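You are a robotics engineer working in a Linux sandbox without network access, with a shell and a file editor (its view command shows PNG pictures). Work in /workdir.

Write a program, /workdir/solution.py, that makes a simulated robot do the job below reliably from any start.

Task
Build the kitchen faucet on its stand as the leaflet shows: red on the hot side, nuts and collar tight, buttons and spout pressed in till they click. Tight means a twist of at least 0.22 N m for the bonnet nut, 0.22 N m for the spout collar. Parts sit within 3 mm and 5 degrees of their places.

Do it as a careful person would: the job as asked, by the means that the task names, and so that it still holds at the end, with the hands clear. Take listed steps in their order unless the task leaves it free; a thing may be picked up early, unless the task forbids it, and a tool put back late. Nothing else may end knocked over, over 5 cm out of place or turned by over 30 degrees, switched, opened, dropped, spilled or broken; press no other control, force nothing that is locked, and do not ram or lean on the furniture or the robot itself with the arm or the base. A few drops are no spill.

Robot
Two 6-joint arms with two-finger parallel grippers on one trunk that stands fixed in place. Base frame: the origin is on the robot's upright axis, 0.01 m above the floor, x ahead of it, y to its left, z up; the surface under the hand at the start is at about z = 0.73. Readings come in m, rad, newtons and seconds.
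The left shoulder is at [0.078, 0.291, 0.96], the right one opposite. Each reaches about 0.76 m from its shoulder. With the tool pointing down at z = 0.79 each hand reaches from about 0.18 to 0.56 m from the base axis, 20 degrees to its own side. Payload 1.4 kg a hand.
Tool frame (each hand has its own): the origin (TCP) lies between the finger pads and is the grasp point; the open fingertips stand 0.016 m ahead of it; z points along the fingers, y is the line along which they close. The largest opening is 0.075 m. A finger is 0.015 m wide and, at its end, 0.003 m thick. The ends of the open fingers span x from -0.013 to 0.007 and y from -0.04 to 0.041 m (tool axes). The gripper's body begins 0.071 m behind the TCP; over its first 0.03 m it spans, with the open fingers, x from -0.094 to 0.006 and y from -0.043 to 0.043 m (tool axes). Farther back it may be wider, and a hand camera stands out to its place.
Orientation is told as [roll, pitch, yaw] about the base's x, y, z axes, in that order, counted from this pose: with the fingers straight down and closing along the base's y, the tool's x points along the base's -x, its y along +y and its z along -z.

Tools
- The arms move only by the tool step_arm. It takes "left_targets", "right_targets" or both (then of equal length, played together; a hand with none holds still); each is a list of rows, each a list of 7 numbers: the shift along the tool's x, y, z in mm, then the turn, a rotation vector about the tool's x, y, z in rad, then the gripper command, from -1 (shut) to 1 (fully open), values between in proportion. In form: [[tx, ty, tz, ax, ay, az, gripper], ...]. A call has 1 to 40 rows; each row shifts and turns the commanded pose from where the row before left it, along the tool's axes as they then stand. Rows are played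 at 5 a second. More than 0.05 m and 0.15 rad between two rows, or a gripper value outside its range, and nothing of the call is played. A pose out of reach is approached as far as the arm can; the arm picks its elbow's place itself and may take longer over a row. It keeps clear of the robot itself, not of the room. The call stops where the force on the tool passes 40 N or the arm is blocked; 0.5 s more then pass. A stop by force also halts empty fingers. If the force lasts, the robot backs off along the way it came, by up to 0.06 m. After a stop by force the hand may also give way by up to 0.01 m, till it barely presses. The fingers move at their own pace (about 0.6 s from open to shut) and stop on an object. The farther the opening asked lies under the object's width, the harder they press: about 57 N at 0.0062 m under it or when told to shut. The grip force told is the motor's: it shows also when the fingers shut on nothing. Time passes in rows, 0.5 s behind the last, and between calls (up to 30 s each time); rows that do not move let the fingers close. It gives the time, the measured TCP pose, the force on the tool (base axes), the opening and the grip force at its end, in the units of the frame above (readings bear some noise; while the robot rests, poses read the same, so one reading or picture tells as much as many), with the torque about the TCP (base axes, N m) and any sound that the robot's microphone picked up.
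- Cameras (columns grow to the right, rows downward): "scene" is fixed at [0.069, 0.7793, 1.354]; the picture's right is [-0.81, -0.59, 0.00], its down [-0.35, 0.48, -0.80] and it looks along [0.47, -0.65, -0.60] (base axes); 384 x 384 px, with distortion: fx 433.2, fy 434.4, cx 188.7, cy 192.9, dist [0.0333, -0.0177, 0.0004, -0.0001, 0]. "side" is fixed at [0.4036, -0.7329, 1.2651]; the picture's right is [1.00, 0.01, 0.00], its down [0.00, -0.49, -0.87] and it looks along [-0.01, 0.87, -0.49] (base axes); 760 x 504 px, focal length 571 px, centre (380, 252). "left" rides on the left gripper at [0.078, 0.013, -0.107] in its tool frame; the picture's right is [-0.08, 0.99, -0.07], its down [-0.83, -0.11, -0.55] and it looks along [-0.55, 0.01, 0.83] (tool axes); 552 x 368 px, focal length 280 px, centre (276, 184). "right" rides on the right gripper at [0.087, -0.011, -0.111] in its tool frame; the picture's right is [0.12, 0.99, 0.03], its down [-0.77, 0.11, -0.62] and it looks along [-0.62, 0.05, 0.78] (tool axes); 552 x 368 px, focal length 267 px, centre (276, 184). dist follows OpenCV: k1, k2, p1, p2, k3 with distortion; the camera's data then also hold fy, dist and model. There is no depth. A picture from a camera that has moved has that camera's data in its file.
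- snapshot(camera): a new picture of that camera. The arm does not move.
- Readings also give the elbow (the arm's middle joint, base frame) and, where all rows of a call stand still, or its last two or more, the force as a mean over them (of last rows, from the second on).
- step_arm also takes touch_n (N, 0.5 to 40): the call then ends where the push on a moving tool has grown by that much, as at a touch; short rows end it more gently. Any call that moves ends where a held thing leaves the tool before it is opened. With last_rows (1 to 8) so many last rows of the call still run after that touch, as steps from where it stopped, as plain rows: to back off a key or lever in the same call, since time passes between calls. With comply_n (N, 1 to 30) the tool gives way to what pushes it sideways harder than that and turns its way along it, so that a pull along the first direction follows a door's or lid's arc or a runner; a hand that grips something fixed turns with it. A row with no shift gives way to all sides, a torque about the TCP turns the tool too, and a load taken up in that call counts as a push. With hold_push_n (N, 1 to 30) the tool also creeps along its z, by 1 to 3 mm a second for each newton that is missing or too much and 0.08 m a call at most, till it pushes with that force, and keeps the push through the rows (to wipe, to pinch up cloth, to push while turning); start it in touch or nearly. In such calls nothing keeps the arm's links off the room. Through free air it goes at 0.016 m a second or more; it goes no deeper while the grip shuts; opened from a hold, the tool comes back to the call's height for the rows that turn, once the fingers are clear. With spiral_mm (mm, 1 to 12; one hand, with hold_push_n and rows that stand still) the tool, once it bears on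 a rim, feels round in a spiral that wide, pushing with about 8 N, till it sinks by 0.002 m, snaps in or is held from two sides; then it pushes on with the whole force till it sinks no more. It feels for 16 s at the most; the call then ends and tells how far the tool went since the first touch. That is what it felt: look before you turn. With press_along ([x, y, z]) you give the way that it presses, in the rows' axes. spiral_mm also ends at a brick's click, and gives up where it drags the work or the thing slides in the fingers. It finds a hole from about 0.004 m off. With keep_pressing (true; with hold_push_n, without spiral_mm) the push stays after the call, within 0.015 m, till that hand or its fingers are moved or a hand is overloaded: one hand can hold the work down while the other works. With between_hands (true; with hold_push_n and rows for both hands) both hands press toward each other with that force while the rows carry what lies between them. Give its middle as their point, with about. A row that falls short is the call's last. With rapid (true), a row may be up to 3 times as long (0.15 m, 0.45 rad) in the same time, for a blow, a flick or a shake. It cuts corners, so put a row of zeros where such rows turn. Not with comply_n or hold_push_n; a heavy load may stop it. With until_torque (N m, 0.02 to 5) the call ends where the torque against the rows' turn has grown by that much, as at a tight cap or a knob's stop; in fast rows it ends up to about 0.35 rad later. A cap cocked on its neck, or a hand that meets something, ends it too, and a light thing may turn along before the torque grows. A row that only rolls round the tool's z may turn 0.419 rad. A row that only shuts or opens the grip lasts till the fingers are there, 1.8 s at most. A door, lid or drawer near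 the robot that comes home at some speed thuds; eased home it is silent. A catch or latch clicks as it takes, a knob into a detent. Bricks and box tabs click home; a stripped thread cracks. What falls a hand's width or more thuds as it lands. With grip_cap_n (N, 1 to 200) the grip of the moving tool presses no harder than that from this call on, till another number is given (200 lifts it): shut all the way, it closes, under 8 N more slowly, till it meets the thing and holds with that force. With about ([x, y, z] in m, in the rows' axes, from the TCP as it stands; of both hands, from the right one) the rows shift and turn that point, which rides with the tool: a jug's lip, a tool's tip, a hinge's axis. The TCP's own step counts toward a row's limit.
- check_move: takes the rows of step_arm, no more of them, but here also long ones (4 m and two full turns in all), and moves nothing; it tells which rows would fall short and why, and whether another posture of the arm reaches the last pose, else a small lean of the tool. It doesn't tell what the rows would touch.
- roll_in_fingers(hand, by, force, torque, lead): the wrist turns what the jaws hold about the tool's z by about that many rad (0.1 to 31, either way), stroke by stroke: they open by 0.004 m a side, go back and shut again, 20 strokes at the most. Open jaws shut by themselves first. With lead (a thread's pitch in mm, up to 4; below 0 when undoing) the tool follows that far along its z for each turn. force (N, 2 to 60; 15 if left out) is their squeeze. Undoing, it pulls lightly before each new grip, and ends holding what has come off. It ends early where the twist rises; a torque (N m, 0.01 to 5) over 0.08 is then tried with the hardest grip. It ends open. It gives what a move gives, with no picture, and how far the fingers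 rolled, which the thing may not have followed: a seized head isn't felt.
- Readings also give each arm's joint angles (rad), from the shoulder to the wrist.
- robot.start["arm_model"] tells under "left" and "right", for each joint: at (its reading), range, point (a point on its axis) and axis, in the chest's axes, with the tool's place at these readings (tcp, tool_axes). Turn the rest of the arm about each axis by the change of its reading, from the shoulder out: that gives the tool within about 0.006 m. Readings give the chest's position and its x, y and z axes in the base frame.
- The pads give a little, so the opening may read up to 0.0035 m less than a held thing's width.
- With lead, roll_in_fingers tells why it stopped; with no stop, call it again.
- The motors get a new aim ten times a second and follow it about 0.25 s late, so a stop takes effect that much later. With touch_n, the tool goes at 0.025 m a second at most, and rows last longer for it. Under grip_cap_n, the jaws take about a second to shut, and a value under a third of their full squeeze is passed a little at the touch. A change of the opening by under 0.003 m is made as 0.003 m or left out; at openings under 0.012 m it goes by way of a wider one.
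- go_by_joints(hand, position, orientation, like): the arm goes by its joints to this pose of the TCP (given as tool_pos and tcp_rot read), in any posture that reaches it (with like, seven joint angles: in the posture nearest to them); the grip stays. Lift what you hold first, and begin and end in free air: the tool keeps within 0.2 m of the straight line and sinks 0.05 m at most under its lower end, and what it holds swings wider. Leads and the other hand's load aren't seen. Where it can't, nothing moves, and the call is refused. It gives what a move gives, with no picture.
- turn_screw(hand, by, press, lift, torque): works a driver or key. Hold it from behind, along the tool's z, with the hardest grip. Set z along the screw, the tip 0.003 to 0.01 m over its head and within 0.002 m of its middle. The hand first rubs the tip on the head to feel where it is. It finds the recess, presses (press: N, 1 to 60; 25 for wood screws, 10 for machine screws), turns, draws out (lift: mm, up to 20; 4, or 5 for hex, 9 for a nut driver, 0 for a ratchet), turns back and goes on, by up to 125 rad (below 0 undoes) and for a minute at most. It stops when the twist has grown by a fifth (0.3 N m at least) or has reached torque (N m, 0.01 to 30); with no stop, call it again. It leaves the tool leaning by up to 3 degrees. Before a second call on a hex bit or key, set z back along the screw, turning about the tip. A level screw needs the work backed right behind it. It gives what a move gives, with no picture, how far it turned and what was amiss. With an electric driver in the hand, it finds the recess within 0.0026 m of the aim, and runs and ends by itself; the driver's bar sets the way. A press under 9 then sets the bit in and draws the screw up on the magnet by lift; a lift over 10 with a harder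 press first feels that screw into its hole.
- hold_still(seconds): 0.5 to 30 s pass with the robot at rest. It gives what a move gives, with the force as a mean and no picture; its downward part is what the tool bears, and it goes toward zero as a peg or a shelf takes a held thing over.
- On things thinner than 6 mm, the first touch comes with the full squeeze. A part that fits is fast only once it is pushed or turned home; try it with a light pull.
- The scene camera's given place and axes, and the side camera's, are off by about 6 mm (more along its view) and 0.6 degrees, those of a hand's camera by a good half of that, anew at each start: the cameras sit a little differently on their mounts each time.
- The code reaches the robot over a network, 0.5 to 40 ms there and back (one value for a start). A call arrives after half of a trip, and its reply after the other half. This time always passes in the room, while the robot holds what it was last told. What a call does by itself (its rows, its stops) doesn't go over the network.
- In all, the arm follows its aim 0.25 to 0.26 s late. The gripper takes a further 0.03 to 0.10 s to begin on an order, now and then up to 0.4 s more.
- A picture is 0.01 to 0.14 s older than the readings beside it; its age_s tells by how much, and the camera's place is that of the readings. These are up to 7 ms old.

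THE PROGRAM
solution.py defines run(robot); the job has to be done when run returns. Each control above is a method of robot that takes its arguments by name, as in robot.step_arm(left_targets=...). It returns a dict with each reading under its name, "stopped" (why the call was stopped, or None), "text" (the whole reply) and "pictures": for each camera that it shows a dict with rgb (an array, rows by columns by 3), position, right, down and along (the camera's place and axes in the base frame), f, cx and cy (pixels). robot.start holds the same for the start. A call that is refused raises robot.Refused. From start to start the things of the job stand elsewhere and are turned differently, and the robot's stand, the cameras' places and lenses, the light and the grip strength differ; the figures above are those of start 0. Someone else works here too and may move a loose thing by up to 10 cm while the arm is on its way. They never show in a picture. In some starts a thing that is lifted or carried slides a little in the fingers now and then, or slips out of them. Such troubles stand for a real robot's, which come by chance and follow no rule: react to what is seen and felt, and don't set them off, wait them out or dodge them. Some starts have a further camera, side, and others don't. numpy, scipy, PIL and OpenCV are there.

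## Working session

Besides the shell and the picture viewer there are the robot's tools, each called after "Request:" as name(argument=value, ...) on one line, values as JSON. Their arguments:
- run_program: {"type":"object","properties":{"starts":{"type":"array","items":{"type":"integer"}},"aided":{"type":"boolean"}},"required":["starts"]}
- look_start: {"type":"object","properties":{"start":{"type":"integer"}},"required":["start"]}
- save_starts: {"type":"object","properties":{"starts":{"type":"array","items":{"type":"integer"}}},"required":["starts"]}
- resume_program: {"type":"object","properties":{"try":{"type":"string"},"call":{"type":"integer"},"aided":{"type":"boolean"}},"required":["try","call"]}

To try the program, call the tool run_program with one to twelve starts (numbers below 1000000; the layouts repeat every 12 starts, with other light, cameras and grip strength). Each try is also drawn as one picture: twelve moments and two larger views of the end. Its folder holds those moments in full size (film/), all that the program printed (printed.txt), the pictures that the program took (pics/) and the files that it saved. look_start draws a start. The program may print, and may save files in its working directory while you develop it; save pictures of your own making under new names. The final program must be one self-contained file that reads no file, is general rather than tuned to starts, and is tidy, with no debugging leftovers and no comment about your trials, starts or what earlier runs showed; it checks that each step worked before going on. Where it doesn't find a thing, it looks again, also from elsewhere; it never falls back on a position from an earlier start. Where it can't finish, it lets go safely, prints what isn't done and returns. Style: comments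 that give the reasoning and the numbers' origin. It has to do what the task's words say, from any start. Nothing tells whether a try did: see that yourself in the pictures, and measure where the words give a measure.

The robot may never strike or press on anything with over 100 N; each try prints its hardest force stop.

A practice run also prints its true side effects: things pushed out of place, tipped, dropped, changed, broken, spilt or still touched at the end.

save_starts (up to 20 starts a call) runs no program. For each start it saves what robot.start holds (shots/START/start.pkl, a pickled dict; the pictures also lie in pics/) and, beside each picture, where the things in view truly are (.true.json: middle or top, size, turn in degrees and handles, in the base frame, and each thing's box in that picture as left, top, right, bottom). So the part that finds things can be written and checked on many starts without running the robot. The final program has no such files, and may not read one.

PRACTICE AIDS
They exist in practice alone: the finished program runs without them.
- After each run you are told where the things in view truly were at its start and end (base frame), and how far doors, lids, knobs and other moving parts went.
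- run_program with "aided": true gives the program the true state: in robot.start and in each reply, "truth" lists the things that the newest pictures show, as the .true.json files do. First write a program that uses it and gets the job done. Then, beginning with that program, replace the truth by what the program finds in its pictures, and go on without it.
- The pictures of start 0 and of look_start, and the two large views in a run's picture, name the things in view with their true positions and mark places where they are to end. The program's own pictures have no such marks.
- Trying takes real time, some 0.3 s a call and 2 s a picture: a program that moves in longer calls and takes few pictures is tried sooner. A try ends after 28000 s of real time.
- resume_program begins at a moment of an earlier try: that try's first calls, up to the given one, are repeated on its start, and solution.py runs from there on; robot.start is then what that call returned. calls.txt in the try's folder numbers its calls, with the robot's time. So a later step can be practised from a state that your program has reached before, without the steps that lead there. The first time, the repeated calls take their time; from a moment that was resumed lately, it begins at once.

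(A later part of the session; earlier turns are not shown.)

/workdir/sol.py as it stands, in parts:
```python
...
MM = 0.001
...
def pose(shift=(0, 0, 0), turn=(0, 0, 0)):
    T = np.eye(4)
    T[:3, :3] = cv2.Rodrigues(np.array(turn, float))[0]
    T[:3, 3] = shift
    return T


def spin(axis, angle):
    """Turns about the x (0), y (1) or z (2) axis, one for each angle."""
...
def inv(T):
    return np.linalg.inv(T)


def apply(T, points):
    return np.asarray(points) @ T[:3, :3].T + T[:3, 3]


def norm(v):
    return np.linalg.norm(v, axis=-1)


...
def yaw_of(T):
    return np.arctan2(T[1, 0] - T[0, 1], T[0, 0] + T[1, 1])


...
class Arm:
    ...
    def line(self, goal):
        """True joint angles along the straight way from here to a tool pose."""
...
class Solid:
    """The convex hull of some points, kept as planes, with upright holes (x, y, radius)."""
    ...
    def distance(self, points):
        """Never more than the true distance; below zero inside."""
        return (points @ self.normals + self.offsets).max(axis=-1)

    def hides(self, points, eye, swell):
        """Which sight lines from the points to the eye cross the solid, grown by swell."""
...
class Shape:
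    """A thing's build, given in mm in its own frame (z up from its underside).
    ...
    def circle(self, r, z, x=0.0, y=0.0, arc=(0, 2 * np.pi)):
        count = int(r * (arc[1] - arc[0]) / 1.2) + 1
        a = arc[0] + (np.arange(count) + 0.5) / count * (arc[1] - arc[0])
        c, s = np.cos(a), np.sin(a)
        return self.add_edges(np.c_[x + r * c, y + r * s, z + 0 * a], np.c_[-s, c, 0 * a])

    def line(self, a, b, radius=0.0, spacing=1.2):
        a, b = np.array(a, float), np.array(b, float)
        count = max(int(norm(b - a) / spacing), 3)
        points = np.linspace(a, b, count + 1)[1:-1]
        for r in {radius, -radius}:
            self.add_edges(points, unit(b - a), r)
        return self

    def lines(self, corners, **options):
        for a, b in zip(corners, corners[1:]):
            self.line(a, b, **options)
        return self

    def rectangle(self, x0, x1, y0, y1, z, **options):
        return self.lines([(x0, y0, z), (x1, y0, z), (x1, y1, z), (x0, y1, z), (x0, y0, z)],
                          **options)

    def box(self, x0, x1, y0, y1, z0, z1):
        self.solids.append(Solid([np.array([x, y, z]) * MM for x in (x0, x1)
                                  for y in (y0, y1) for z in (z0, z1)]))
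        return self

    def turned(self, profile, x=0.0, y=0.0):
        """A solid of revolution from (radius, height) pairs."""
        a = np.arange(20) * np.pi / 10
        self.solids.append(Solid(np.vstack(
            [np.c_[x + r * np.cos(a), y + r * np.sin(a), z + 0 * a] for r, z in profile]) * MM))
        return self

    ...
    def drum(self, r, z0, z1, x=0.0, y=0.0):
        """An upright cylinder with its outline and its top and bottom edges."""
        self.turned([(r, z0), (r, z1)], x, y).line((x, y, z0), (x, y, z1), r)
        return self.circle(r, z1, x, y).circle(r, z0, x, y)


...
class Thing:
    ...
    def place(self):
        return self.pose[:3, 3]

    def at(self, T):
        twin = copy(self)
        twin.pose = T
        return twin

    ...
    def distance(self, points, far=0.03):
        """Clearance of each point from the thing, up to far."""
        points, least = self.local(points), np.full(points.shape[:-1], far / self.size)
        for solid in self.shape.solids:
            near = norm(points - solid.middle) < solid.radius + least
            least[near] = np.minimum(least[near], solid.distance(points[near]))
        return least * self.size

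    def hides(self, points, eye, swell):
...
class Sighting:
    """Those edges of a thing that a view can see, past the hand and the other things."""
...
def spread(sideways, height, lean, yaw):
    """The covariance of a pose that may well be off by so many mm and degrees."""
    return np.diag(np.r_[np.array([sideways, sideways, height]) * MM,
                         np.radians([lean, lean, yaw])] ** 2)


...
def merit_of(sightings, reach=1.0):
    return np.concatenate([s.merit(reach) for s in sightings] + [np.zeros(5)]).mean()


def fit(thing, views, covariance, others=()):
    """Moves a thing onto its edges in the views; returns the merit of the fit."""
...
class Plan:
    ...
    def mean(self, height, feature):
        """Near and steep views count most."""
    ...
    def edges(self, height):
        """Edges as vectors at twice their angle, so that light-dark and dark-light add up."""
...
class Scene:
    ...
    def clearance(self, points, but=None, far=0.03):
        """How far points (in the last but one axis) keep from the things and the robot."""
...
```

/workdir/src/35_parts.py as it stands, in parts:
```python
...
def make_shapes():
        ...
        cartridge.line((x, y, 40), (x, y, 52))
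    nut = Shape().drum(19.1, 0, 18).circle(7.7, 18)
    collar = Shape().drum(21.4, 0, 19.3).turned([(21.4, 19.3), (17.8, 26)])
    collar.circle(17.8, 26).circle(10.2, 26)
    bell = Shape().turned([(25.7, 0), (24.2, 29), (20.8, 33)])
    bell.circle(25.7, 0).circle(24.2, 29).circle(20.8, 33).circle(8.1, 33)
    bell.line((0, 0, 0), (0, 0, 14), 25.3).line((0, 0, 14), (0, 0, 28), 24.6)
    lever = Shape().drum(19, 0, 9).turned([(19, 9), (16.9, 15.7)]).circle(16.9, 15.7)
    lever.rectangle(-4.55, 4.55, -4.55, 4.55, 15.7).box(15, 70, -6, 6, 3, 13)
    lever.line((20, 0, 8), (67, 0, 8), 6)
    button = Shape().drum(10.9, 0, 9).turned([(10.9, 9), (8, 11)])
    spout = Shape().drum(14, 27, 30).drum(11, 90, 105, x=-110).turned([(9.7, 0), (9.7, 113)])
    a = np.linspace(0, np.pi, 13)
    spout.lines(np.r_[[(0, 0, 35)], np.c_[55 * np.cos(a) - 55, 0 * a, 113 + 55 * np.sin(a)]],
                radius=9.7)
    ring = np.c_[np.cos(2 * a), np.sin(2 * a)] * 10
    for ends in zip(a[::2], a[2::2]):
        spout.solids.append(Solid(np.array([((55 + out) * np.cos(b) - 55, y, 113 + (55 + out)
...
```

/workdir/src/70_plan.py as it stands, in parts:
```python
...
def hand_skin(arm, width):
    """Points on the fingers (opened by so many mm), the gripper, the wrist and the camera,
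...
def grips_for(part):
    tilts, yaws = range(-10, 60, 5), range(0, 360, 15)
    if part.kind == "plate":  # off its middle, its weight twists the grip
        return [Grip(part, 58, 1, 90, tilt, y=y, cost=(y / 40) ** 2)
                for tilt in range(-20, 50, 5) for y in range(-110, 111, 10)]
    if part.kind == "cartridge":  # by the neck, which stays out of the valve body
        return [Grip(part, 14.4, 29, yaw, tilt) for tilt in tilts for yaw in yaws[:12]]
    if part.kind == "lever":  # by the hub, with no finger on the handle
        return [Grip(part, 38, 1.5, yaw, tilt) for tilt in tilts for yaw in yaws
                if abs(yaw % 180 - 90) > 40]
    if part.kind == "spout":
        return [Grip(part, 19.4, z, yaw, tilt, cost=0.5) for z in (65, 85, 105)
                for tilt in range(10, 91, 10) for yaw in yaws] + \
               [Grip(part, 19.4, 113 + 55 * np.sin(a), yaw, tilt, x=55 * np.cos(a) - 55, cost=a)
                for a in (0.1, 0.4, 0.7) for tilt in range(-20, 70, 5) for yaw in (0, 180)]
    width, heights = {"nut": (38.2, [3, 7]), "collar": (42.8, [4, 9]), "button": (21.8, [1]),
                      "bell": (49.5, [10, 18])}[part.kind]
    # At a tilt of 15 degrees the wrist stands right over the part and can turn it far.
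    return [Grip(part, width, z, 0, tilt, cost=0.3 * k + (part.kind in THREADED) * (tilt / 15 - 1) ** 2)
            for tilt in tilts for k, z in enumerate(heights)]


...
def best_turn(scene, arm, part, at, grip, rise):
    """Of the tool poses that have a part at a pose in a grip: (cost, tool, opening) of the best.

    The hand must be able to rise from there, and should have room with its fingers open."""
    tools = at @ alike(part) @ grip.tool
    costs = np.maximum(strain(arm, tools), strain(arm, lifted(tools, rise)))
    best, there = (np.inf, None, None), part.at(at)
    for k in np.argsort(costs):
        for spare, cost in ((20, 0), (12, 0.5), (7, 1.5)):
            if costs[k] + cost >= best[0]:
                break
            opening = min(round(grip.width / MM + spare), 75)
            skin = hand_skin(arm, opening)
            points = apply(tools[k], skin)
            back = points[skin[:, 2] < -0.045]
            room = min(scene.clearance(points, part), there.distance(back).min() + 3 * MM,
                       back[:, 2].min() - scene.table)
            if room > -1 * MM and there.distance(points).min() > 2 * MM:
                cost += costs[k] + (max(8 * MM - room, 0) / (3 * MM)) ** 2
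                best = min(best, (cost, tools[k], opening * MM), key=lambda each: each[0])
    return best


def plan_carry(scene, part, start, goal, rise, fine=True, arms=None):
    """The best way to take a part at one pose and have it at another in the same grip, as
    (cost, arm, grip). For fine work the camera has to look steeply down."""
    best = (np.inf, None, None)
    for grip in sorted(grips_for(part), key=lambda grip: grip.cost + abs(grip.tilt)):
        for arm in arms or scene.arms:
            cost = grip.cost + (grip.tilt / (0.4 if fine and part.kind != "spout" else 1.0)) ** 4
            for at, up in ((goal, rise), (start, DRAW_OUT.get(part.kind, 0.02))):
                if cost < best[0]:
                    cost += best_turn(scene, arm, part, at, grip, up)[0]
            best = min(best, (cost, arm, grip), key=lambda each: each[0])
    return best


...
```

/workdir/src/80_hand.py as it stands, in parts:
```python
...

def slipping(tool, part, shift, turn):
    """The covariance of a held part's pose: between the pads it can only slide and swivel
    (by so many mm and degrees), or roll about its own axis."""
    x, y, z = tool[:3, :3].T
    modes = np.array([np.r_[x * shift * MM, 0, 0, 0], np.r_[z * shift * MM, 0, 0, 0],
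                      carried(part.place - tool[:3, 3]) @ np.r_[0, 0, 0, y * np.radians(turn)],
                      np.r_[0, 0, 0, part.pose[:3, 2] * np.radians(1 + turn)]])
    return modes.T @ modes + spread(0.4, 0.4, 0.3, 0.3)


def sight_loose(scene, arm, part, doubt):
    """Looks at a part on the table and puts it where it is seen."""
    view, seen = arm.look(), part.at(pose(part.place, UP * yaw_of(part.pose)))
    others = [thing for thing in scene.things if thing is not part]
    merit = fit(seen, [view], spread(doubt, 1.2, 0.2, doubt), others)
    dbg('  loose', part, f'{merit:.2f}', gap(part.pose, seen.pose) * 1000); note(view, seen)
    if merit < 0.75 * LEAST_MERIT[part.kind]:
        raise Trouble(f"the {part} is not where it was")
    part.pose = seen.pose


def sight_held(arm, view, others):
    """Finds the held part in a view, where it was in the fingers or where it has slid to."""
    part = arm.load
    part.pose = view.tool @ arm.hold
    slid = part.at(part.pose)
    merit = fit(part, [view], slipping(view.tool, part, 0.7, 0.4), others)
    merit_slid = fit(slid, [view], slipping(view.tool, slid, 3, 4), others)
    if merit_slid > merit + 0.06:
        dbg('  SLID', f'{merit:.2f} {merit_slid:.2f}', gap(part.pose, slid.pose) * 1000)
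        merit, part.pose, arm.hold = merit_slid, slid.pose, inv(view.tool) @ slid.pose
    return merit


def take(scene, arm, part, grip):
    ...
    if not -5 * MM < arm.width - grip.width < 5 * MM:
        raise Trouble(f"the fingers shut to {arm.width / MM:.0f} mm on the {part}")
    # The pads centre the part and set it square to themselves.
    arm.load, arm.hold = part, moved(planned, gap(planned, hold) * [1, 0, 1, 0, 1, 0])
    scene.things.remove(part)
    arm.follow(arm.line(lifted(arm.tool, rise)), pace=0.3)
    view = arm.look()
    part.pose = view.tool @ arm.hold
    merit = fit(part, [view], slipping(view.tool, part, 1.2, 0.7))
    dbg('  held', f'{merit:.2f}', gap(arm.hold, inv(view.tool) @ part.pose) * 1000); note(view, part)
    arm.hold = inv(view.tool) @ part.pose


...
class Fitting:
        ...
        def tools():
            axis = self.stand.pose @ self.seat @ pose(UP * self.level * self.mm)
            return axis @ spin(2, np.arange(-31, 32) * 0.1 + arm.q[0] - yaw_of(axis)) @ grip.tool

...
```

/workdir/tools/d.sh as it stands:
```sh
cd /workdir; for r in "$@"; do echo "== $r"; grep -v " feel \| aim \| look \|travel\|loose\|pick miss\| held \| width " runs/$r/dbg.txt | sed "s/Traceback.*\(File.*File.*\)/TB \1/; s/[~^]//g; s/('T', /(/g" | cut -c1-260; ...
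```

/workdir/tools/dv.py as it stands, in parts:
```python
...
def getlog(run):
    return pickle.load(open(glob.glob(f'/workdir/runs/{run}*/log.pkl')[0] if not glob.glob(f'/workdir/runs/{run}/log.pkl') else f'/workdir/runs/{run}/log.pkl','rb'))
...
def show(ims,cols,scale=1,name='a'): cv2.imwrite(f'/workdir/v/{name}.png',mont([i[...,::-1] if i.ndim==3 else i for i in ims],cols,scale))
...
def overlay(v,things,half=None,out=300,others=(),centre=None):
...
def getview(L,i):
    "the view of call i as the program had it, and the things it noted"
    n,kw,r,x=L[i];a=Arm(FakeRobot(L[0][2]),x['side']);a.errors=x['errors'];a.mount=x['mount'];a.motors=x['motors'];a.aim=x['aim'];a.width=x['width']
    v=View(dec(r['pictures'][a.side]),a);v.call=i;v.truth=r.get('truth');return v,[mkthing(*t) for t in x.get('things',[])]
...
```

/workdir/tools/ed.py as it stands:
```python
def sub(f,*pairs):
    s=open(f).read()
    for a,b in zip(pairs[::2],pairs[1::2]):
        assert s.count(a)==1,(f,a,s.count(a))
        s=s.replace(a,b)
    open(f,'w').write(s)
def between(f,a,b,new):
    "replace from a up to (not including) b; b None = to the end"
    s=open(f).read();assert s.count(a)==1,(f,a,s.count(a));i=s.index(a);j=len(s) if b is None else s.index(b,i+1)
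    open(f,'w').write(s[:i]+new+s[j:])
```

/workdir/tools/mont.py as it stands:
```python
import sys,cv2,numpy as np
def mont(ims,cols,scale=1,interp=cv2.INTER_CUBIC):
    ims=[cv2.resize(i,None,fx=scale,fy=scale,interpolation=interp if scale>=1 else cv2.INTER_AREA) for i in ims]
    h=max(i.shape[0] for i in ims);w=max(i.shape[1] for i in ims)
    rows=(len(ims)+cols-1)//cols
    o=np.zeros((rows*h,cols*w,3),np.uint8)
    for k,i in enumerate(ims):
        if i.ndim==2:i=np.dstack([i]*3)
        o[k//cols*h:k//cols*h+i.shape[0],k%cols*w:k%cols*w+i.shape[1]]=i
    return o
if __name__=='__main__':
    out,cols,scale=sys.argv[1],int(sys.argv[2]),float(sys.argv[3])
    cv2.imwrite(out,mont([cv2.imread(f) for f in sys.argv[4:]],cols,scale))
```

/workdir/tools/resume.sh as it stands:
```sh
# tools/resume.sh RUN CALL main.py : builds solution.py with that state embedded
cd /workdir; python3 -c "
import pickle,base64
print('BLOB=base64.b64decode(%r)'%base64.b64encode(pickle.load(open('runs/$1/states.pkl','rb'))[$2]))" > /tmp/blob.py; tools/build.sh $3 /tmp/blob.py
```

View /workdir/v/a.png

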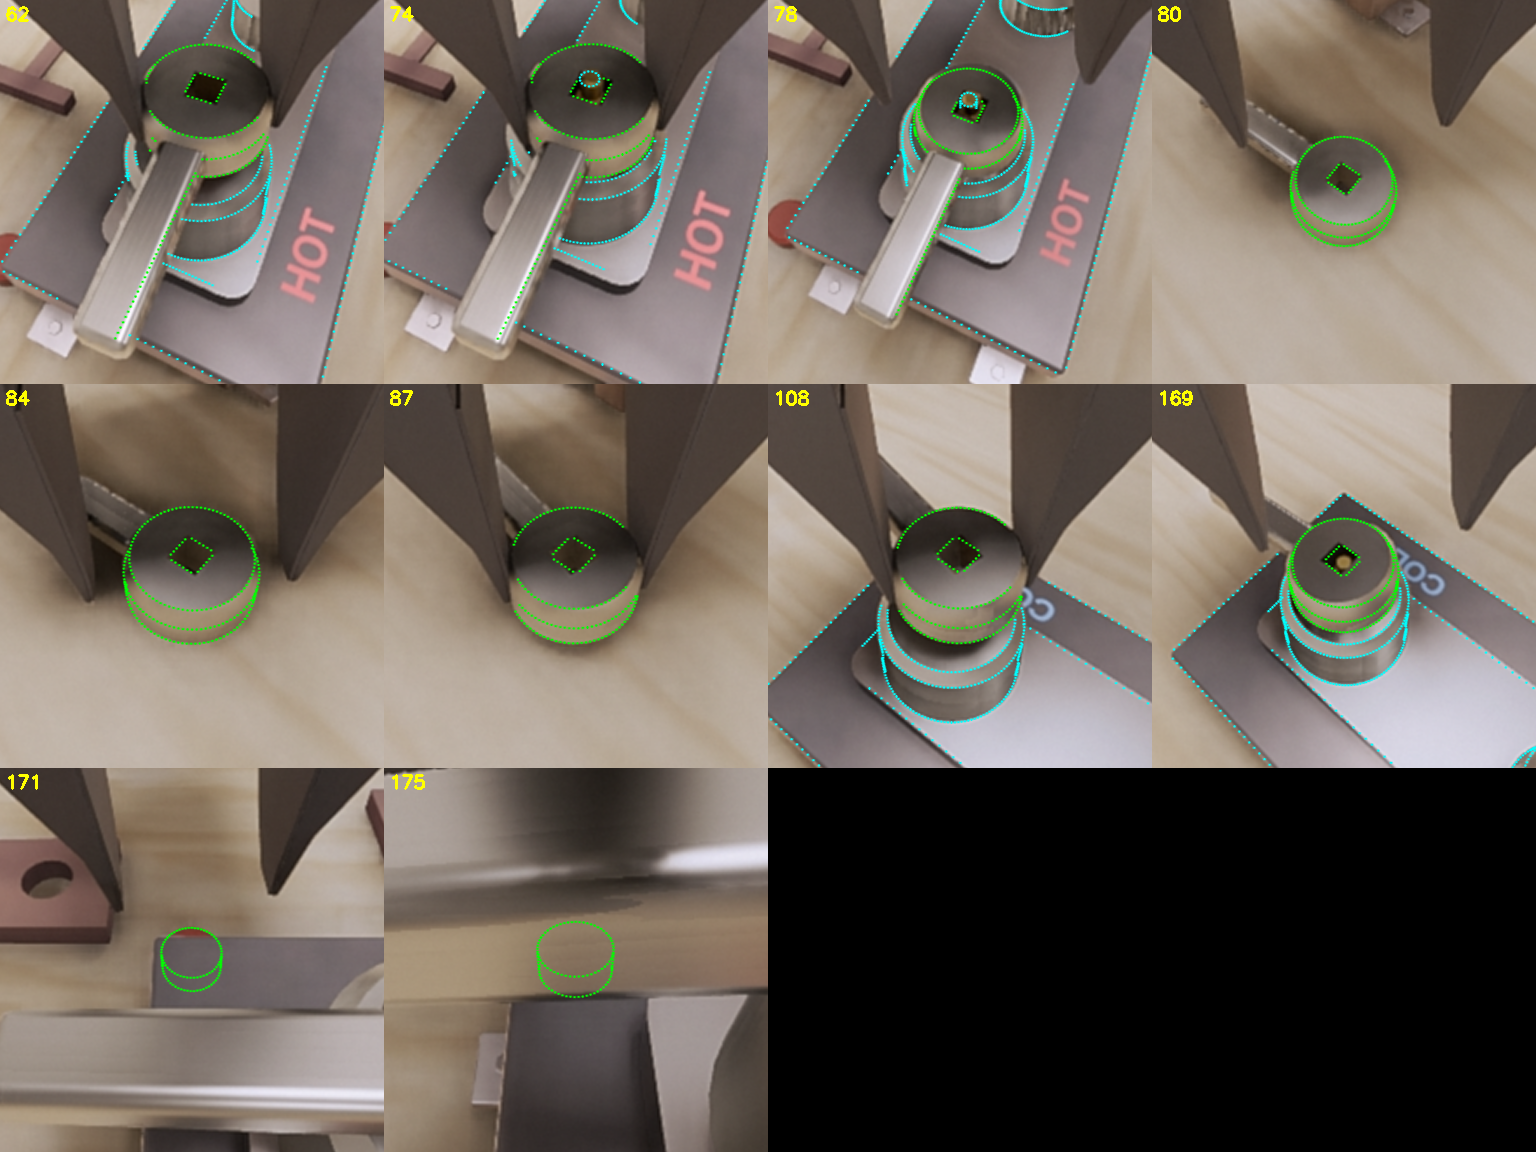

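```bash
cd /workdir && cat > /tmp/a.py <<'E'
from dv import *
L=getlog('021_start0');ims=[]
print([(t['name'],t['size']) for t in L[80][2]['truth']+L[171][2]['truth'] if 'lever' in t['name'] or 'button' in t['name']])
def lever(w=6.5,z0=5,z1=14,r=2.5,x1=70):
    s=Shape().drum(19,0,9).turned([(19,9),(16.9,15.7)]).circle(16.9,15.7).rectangle(-4.55,4.55,-4.55,4.55,15.7)
    for y,z in product((r-w,w-r),(z0+r,z1-r)): s.line((20,y,z),(x1-r,y,z),r)
    for z in (z0+r,z1-r): s.line((x1-r,r-w,z),(x1-r,w-r,z),r)
    a=np.arange(16)*np.pi/8+.01
    s.solids.append(Solid(np.array([(x,np.sign(c)*(w-r)+r*c,(z0+z1)/2+np.sign(n)*((z1-z0)/2-r)+r*n) for x in(15,x1-r) for c,n in zip(np.cos(a),np.sin(a))])*MM))
    return s
P=[]
for i in [46,50,62,78,80,84,87,108]:
    while L[i][0]!='snapshot':i+=1
    v,T=getview(L,i);t=T[0];tr=min([x for x in v.truth if 'lever' in x['name']],key=lambda x:norm(x['centre']-t.place))
    t.pose=t.pose@spin(2,np.radians(tr['yaw'])-yaw_of(t.pose));t.shape=lever();m=fit(t,[v],spread(.5,.5,.3,1));print(i,round(m,2),round(np.degrees(yaw_of(t.pose))-tr['yaw'],1))
    ims.append(overlay(v,[t],out=384));P.append((t,v))
show(ims,4)
best=[]
for w,z0,z1,r in product((5.5,6,6.5,7),(3,4,5,6,7),(12,13,14,15),(1.5,3)):
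    sh=lever(w,z0,z1,r);sh.edges=sh.edges[sh.edges[:,0]>.0195];S=[]
    for t,v in P[:3]+P[4:]:
        t.shape=sh;S.append(Sighting(t,v))
    best.append((round(merit_of(S),3),w,z0,z1,r))
print(np.array(sorted(best)[-6:]).tolist())
E
./py /tmp/a.py
```

```text
[('faucet lever', [0.089, 0.038, 0.016]), ('faucet lever', [0.089, 0.038, 0.016]), ('hot button', [0.022, 0.022, 0.011]), ('cold button', [0.022, 0.022, 0.011]), ('faucet lever', [0.089, 0.038, 0.016]), ('faucet lever', [0.089, 0.038, 0.016]), ('hot button', [0.022, 0.022, 0.011]), ('cold button', [0.022, 0.022, 0.011])]
47 0.54 -2.2
51 0.55 0.7
62 0.56 0.7
78 0.54 0.8
80 0.54 1.0
84 0.55 0.5
87 0.59 0.4
108 0.65 0.2
[[0.487, 7.0, 7.0, 12.0, 1.5], [0.49, 6.0, 3.0, 14.0, 1.5], [0.49, 7.0, 4.0, 13.0, 3.0], [0.508, 7.0, 5.0, 13.0, 3.0], [0.51, 5.5, 7.0, 13.0, 3.0], [0.519, 7.0, 7.0, 13.0, 3.0]]
```

View /workdir/v/a.png

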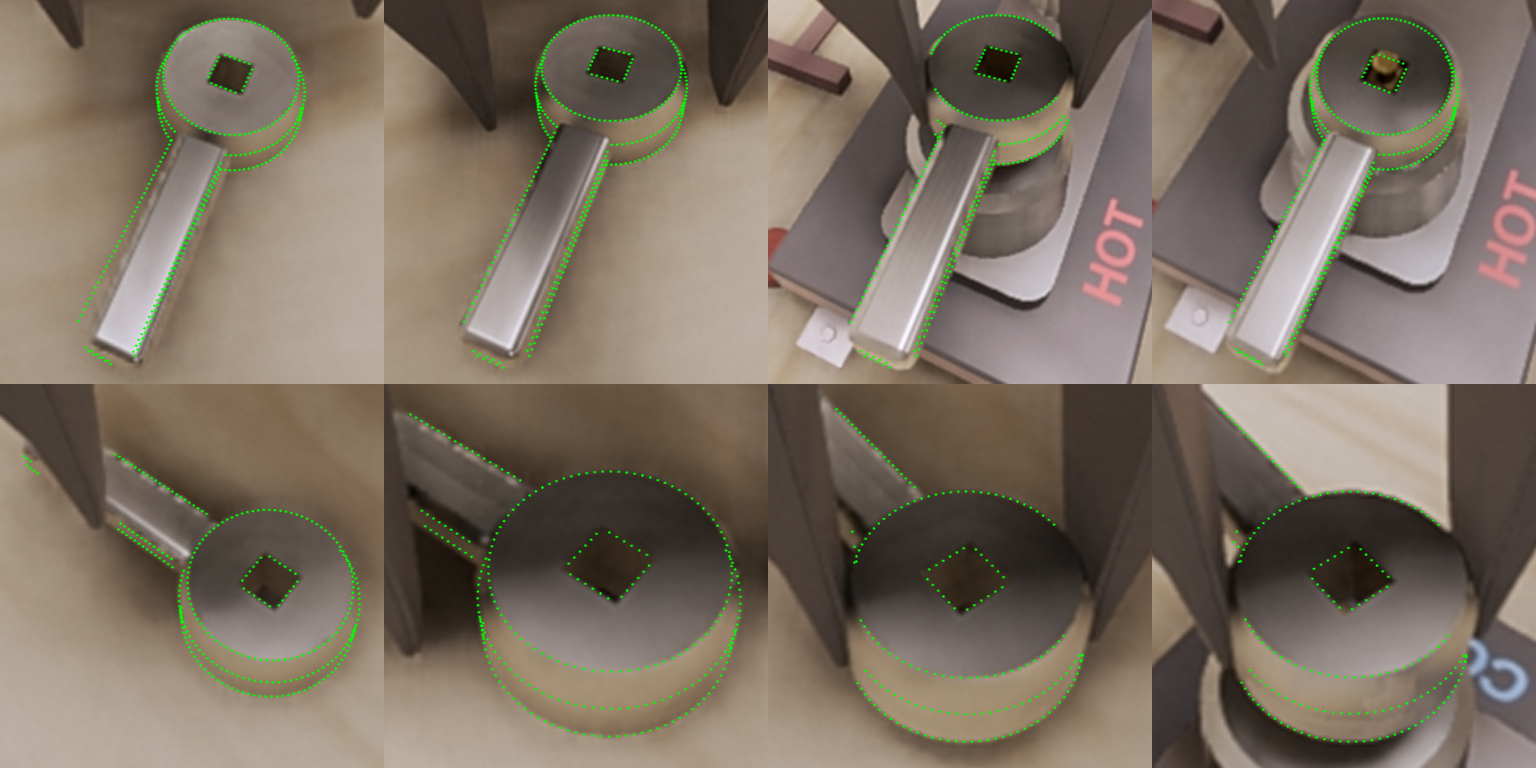

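```bash
cd /workdir
cat > /tmp/a.py <<'E'
from dv import *
L=getlog('021_start0')
def lever(w,z,sil):
    s=Shape().drum(19,0,9).turned([(19,9),(16.9,15.7)]).circle(16.9,15.7).rectangle(-4.55,4.55,-4.55,4.55,15.7)
    s.box(15,69,-6,6,5,12.5).lines([(20,-w,z),(68,-w,z),(68,w,z),(20,w,z)])
    if sil: s.line((20,0,9),(67,0,9),sil)
    return s
V=[]
for i in [47,51,53,56,62,74,80,84,87,90,108,125]:
    while L[i][0]!='snapshot':i+=1
    v,T=getview(L,i);t=T[0];tr=min([x for x in v.truth if 'lever' in x['name']],key=lambda x:norm(x['centre']-t.place));V.append((v,t,tr['yaw']))
for w,z,sil in ((5,13.3,0),(5.5,13,0),(6,13,0),(6.5,12.5,0),(5,13.3,7.2),(4.6,13.5,7.2)):
    o=[];M=[]
    for v,t,y in V:
        u=t.at(t.pose@spin(2,np.radians(y+5)-yaw_of(t.pose)));u.shape=lever(w,z,sil);M.append(fit(u,[v],spread(.5,.5,.3,5)));o.append(np.degrees(yaw_of(u.pose))-y)
    print(w,z,sil,np.array(o),round(np.mean(M),2))
E
./py /tmp/a.py
```

```text
5 13.3 0 [ 0.  -0.  -0.1  0.3  0.7  0.9 -1.5  1.6  1.8 -0.5 -1.2 -1.2] 0.6
5.5 13 0 [-0.6 -0.5 -0.7 -0.1  0.2 -0.8 -0.1 -0.5  2.4  0.1 -0.7 -0.7] 0.62
6 13 0 [-1.   0.5  2.   0.4  0.8 -0.1  0.   0.5  0.4  0.9  0.2  0.2] 0.59
6.5 12.5 0 [2.4 2.  2.1 0.5 0.9 0.  1.  1.  0.8 1.3 0.5 0.6] 0.58
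5 13.3 7.2 [ 0.3  0.2 -0.1  0.3  0.7 -0.2  0.6  0.4 -0.1  0.3  0.  -0. ] 0.6
4.6 13.5 7.2 [ 0.5  0.4  0.3  0.6  1.   0.1 -0.9  1.   0.6  0.8  0.2  0.2] 0.6
```

```bash
cd /workdir && PYTHONPATH=tools python3 - <<'E'
from ed import *
sub('src/35_parts.py',".box(15, 70, -6, 6, 3, 13)\n    lever.line((20, 0, 8), (67, 0, 8), 6)",""".box(15, 69, -6, 6, 5, 12.5)
    lever.lines([(20, -5, 13.3), (68, -5, 13.3), (68, 5, 13.3), (20, 5, 13.3)])
    lever.line((20, 0, 9), (67, 0, 9), 7.2)""")
f='src/70_plan.py'
sub(f,'''for tilt in tilts for yaw in yaws
                if abs(yaw % 180 - 90) > 40]''','''for tilt in tilts
                for yaw in (-15, 0, 15, 130, 145, 160, 180, 200, 215, 230)]''')
between(f,"    for k in np.argsort(costs):","def plan_carry",'''    others = [thing for thing in scene.things if thing is not part]
    marks = apply(at, part.shape.edges[::12, :3] * part.size)
    for k in np.argsort(costs):
        for spare, cost in ((20, 0), (12, 0.5), (7, 1.5)):
            if costs[k] + cost >= best[0]:
                break
            opening = min(round(grip.width / MM + spare), 75)
            skin = hand_skin(arm, opening)
            points = apply(tools[k], skin)
            tips, back = points[skin[:, 2] >= -0.045], points[skin[:, 2] < -0.045]
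            room = min(scene.clearance(tips, part), scene.clearance(back, part) - 4 * MM,
                       there.distance(back).min() + 3 * MM, back[:, 2].min() - scene.table)
            if room > -1 * MM and there.distance(points).min() > 2 * MM:
                eye = (tools[k] @ arm.mount)[:3, 3]
                hidden = np.any([thing.hides(marks, eye, -MM) for thing in others], axis=0).mean()
                cost += costs[k] + (max(8 * MM - room, 0) / (3 * MM)) ** 2 + 20 * hidden ** 3
                best = min(best, (cost, tools[k], opening * MM), key=lambda each: each[0])
    return best


''')
sub('src/80_hand.py',"def slipping(tool, part, shift, turn):","def slipping(tool, part, shift, turn, roll):","np.radians(1 + turn)","np.radians(roll)","0.7, 0.4), others","0.7, 0.4, 1.5), others","slid, 3, 4)","slid, 3, 4, 5)","part, 1.2, 0.7)","part, 1.2, 0.7, 5)",
"spread(doubt, 1.2, 0.2, doubt)","spread(doubt, 2, 0.3, doubt)")
E
tools/resume.sh 020_start0 375 dev/m3.py
```

```text
(no output)
```

Request:
resume_program(try="020_start0", call=557, aided=true)

```text
start 0: the program ran to its end; ended at 1405 s after 231 calls; force stops 0; side effects: fct button hot is still touched; picture: runs/022_start0/film.png
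truly, at the start (base frame, m): deck plate middle [0.591, 0.14, 0.748], turned -79.0 degrees; hot cartridge middle [0.318, 0.411, 0.761], turned 73.0 degrees; trim bell middle [0.548, -0.078, 0.747], turned -118.0 degrees; faucet lever middle [0.342, 0.079, 0.738], turned 149.0 degrees; cold cartridge middle [0.525, 0.473, 0.761], turned -48.0 degrees; trim bell middle [0.397, -0.263, 0.747], turned 13.0 degrees; faucet lever middle [0.37, -0.053, 0.738], turned 108.0 degrees; bonnet nut middle [0.229, 0.372, 0.739], turned -168.0 degrees; hot button middle [0.532, 0.294, 0.736], turned -15.0 degrees; bonnet nut middle [0.386, 0.131, 0.739], turned -21.0 degrees; cold button middle [0.486, 0.432, 0.736], turned -110.0 degrees; spout collar middle [0.408, 0.36, 0.743], turned -81.0 degrees; gooseneck spout middle [0.637, -0.205, 0.821], turned -173.0 degrees
truly, at the end (base frame, m): deck plate middle [0.475, 0.143, 0.778], turned -82.0 degrees; hot cartridge middle [0.463, 0.242, 0.808], turned 96.0 degrees; trim bell middle [0.464, 0.242, 0.8], turned -96.0 degrees; faucet lever middle [0.46, 0.268, 0.824], turned 96.0 degrees; cold cartridge middle [0.489, 0.042, 0.808], turned -82.0 degrees; trim bell middle [0.488, 0.041, 0.8], turned 46.0 degrees; faucet lever middle [0.492, 0.016, 0.824], turned -83.0 degrees; hot button middle [0.462, 0.242, 0.843], turned -41.0 degrees; bonnet nut middle [0.489, 0.042, 0.798], turned -80.0 degrees; cold button middle [0.486, 0.432, 0.736], turned -110.0 degrees; spout collar middle [0.476, 0.142, 0.797], turned -143.0 degrees; gooseneck spout middle [0.637, -0.205, 0.821], turned -173.0 degrees; leaflet middle [0.789, 0.292, 0.859], turned -74.0 degrees
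 {self.part} does not go on")
<run_path>.Trouble: the red button does not go on
```

```bash
cd /workdir && tools/d.sh $(ls runs | tail -1)
```

```text
== 022_start0
0 STATE {'n': 7}
0 PART bell 2.7 right 25
26 DIP 22 -3.5 0.0 (489, 42, 72, 46.0, 1)
30 DIP 5 -4.7 0.0 (488, 41, 54, 46.0, 0)
33 PRESS 8 0.2 (488, 41, 54, 46.0, 0) [1.5 0.1 5.5]
37 fitted 0.62 h -1.0 (488, 41, 54, 46.0, 0)
37 STATE {'n': 8}
37 PART lever 0.1 left 5
58 DIP 20.5 -8.2 0.0 (459, 268, 99, 97.0, 2)
60 DIP 12 -6.5 0.0 (460, 268, 91, 97.0, 3)
62 PRESS 8 2.0 (460, 268, 87, 97.0, 3) [1. 0.4 4.7]
64 PRESS 15 2.1 (460, 268, 87, 97.0, 3) [1.2 -0.4 13.5]
66 PRESS 22 2.0 (460, 268, 87, 97.0, 3) [1.4 0.2 20.4]
68 PRESS 30 1.7 (460, 268, 87, 97.0, 2) [-1.1 0.8 28.2]
70 PRESS 40 1.7 (459, 268, 87, 98.0, 2) [0. 0.5 35.7]
74 fitted 0.60 h 0.0 (460, 268, 83, 96.0, 4)
74 STATE {'n': 9}
74 PART lever 4.1 left 20
97 DIP 20.5 -7.9 0.0 (491, 16, 98, -83.0, 2)
99 DIP 12 -6.6 0.0 (491, 17, 90, -83.0, 2)
101 PRESS 8 0.7 (491, 17, 86, -83.0, 2) [0.5 1.5 2.8]
103 PRESS 15 0.9 (491, 17, 85, -83.0, 2) [1.1 -0.3 12.7]
105 PRESS 22 0.8 (491, 17, 86, -83.0, 2) [-0.7 0. 19.4]
107 PRESS 30 0.7 (491, 17, 86, -83.0, 2) [-1.3 1.7 26.6]
109 PRESS 40 0.7 (491, 16, 85, -83.0, 2) [0.8 0.4 37.1]
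113 fitted 0.43 h -2.0 (492, 16, 83, -83.0, 4)
113 STATE {'n': 10}
113 PART red button 11.6 left 0
150 DIP 5 -1.6 0.0 (462, 242, 105, -38.0, 1)
167 FELT 5 -0.3 -1.6 (462, 242, 105, -38.0, 1)
175 DIP 5 -0.5 -1.6 (462, 242, 105, -39.0, 0)
192 FELT 5 -0.4 -1.8 (462, 243, 105, -38.0, 1)
200 DIP 5 3.5 -1.8 (465, 241, 109, -39.0, 0)
204 FELT 5 0.7 -0.7 (463, 242, 107, -39.0, 0)
212 DIP 5 -0.9 -0.7 (463, 242, 105, -41.0, 0)
229 FELT 5 -0.8 -1.0 (462, 243, 105, -40.0, 0)
231 TB File "solution.py", line 1829, in main F.enter(mouths,.9 if kind in('nut','bell','lever') else .55)  File "solution.py", line 1684, in enter raise Trouble(f"the {self.part} does not go on") <run_path>.Trouble: the red button does not go on
231 real s 531
```

```bash
cd /workdir && cat > /tmp/a.py <<'E'
from dv import *
from collections import defaultdict
R=defaultdict(list);ims=[]
for run in ('020_start0','022_start0'):
  L=getlog(run);n=0
  for i,e in enumerate(L):
    if e[0]!='snapshot' or len(e[3].get('things',[]))!=2 or (run<'021' and i>375):continue
    v,(p,s)=getview(L,i)
    if v.arm.width>{'button':.023,'bell':.051,'collar':.044}.get(p.kind,.039):continue
    tr=[x for x in v.truth if x['name'].endswith(p.kind)]
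    if not tr:continue
    tr=min(tr,key=lambda x:norm(x['centre']-p.place));zt=(tr['centre'][2]-.730)*1000-{'nut':9,'collar':13,'bell':16.5,'lever':7.9,'button':5.5}[p.kind]
    h0=(inv(s.pose)@p.pose)[2,3]*1000;z0=p.place[2]
    fit(p,[v],spread(3,4,.5,1),[s]);h1=(inv(s.pose)@p.pose)[2,3]*1000
    fit(s,[v],spread(3,4,1,1),[p]);h2=(inv(s.pose)@p.pose)[2,3]*1000
    R[run,p.kind,round((inv(s.pose)@p.pose)[1,3]*10),v.arm.side].append((h0-zt,h1-zt,h2-zt))
    if p.kind=='button' and i in(150,200):ims+=[overlay(v,[p,s],half=50,out=384),overlay(v,[p,s],half=160,out=384)]
for k,a in R.items():print(k,len(a),np.mean(a,0),np.std(a,0))
show(ims,4)
E
./py /tmp/a.py
```

```text
('020_start0', 'nut', 1, 'left') 8 [0.3 0.3 0.3] [0.4 0.4 0.4]
('020_start0', 'nut', -1, 'left') 11 [1.7 1.6 1. ] [0.4 0.5 0.5]
('020_start0', 'collar', 0, 'left') 8 [1.6 1.6 1.6] [0.5 0.5 0.4]
('020_start0', 'bell', 1, 'left') 8 [0.5 0.5 0.6] [0.6 0.6 0.5]
('022_start0', 'bell', -1, 'right') 8 [-0.3 -0.3 -0.3] [0.4 0.4 0.4]
('022_start0', 'lever', 1, 'left') 11 [0.3 0.2 0.2] [0.8 0.8 0.8]
('022_start0', 'lever', -1, 'left') 10 [0.9 1.  1. ] [0.4 0.3 0.4]
('022_start0', 'button', 1, 'left') 29 [1.1 0.5 0.5] [0.3 0.4 0.4]
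```

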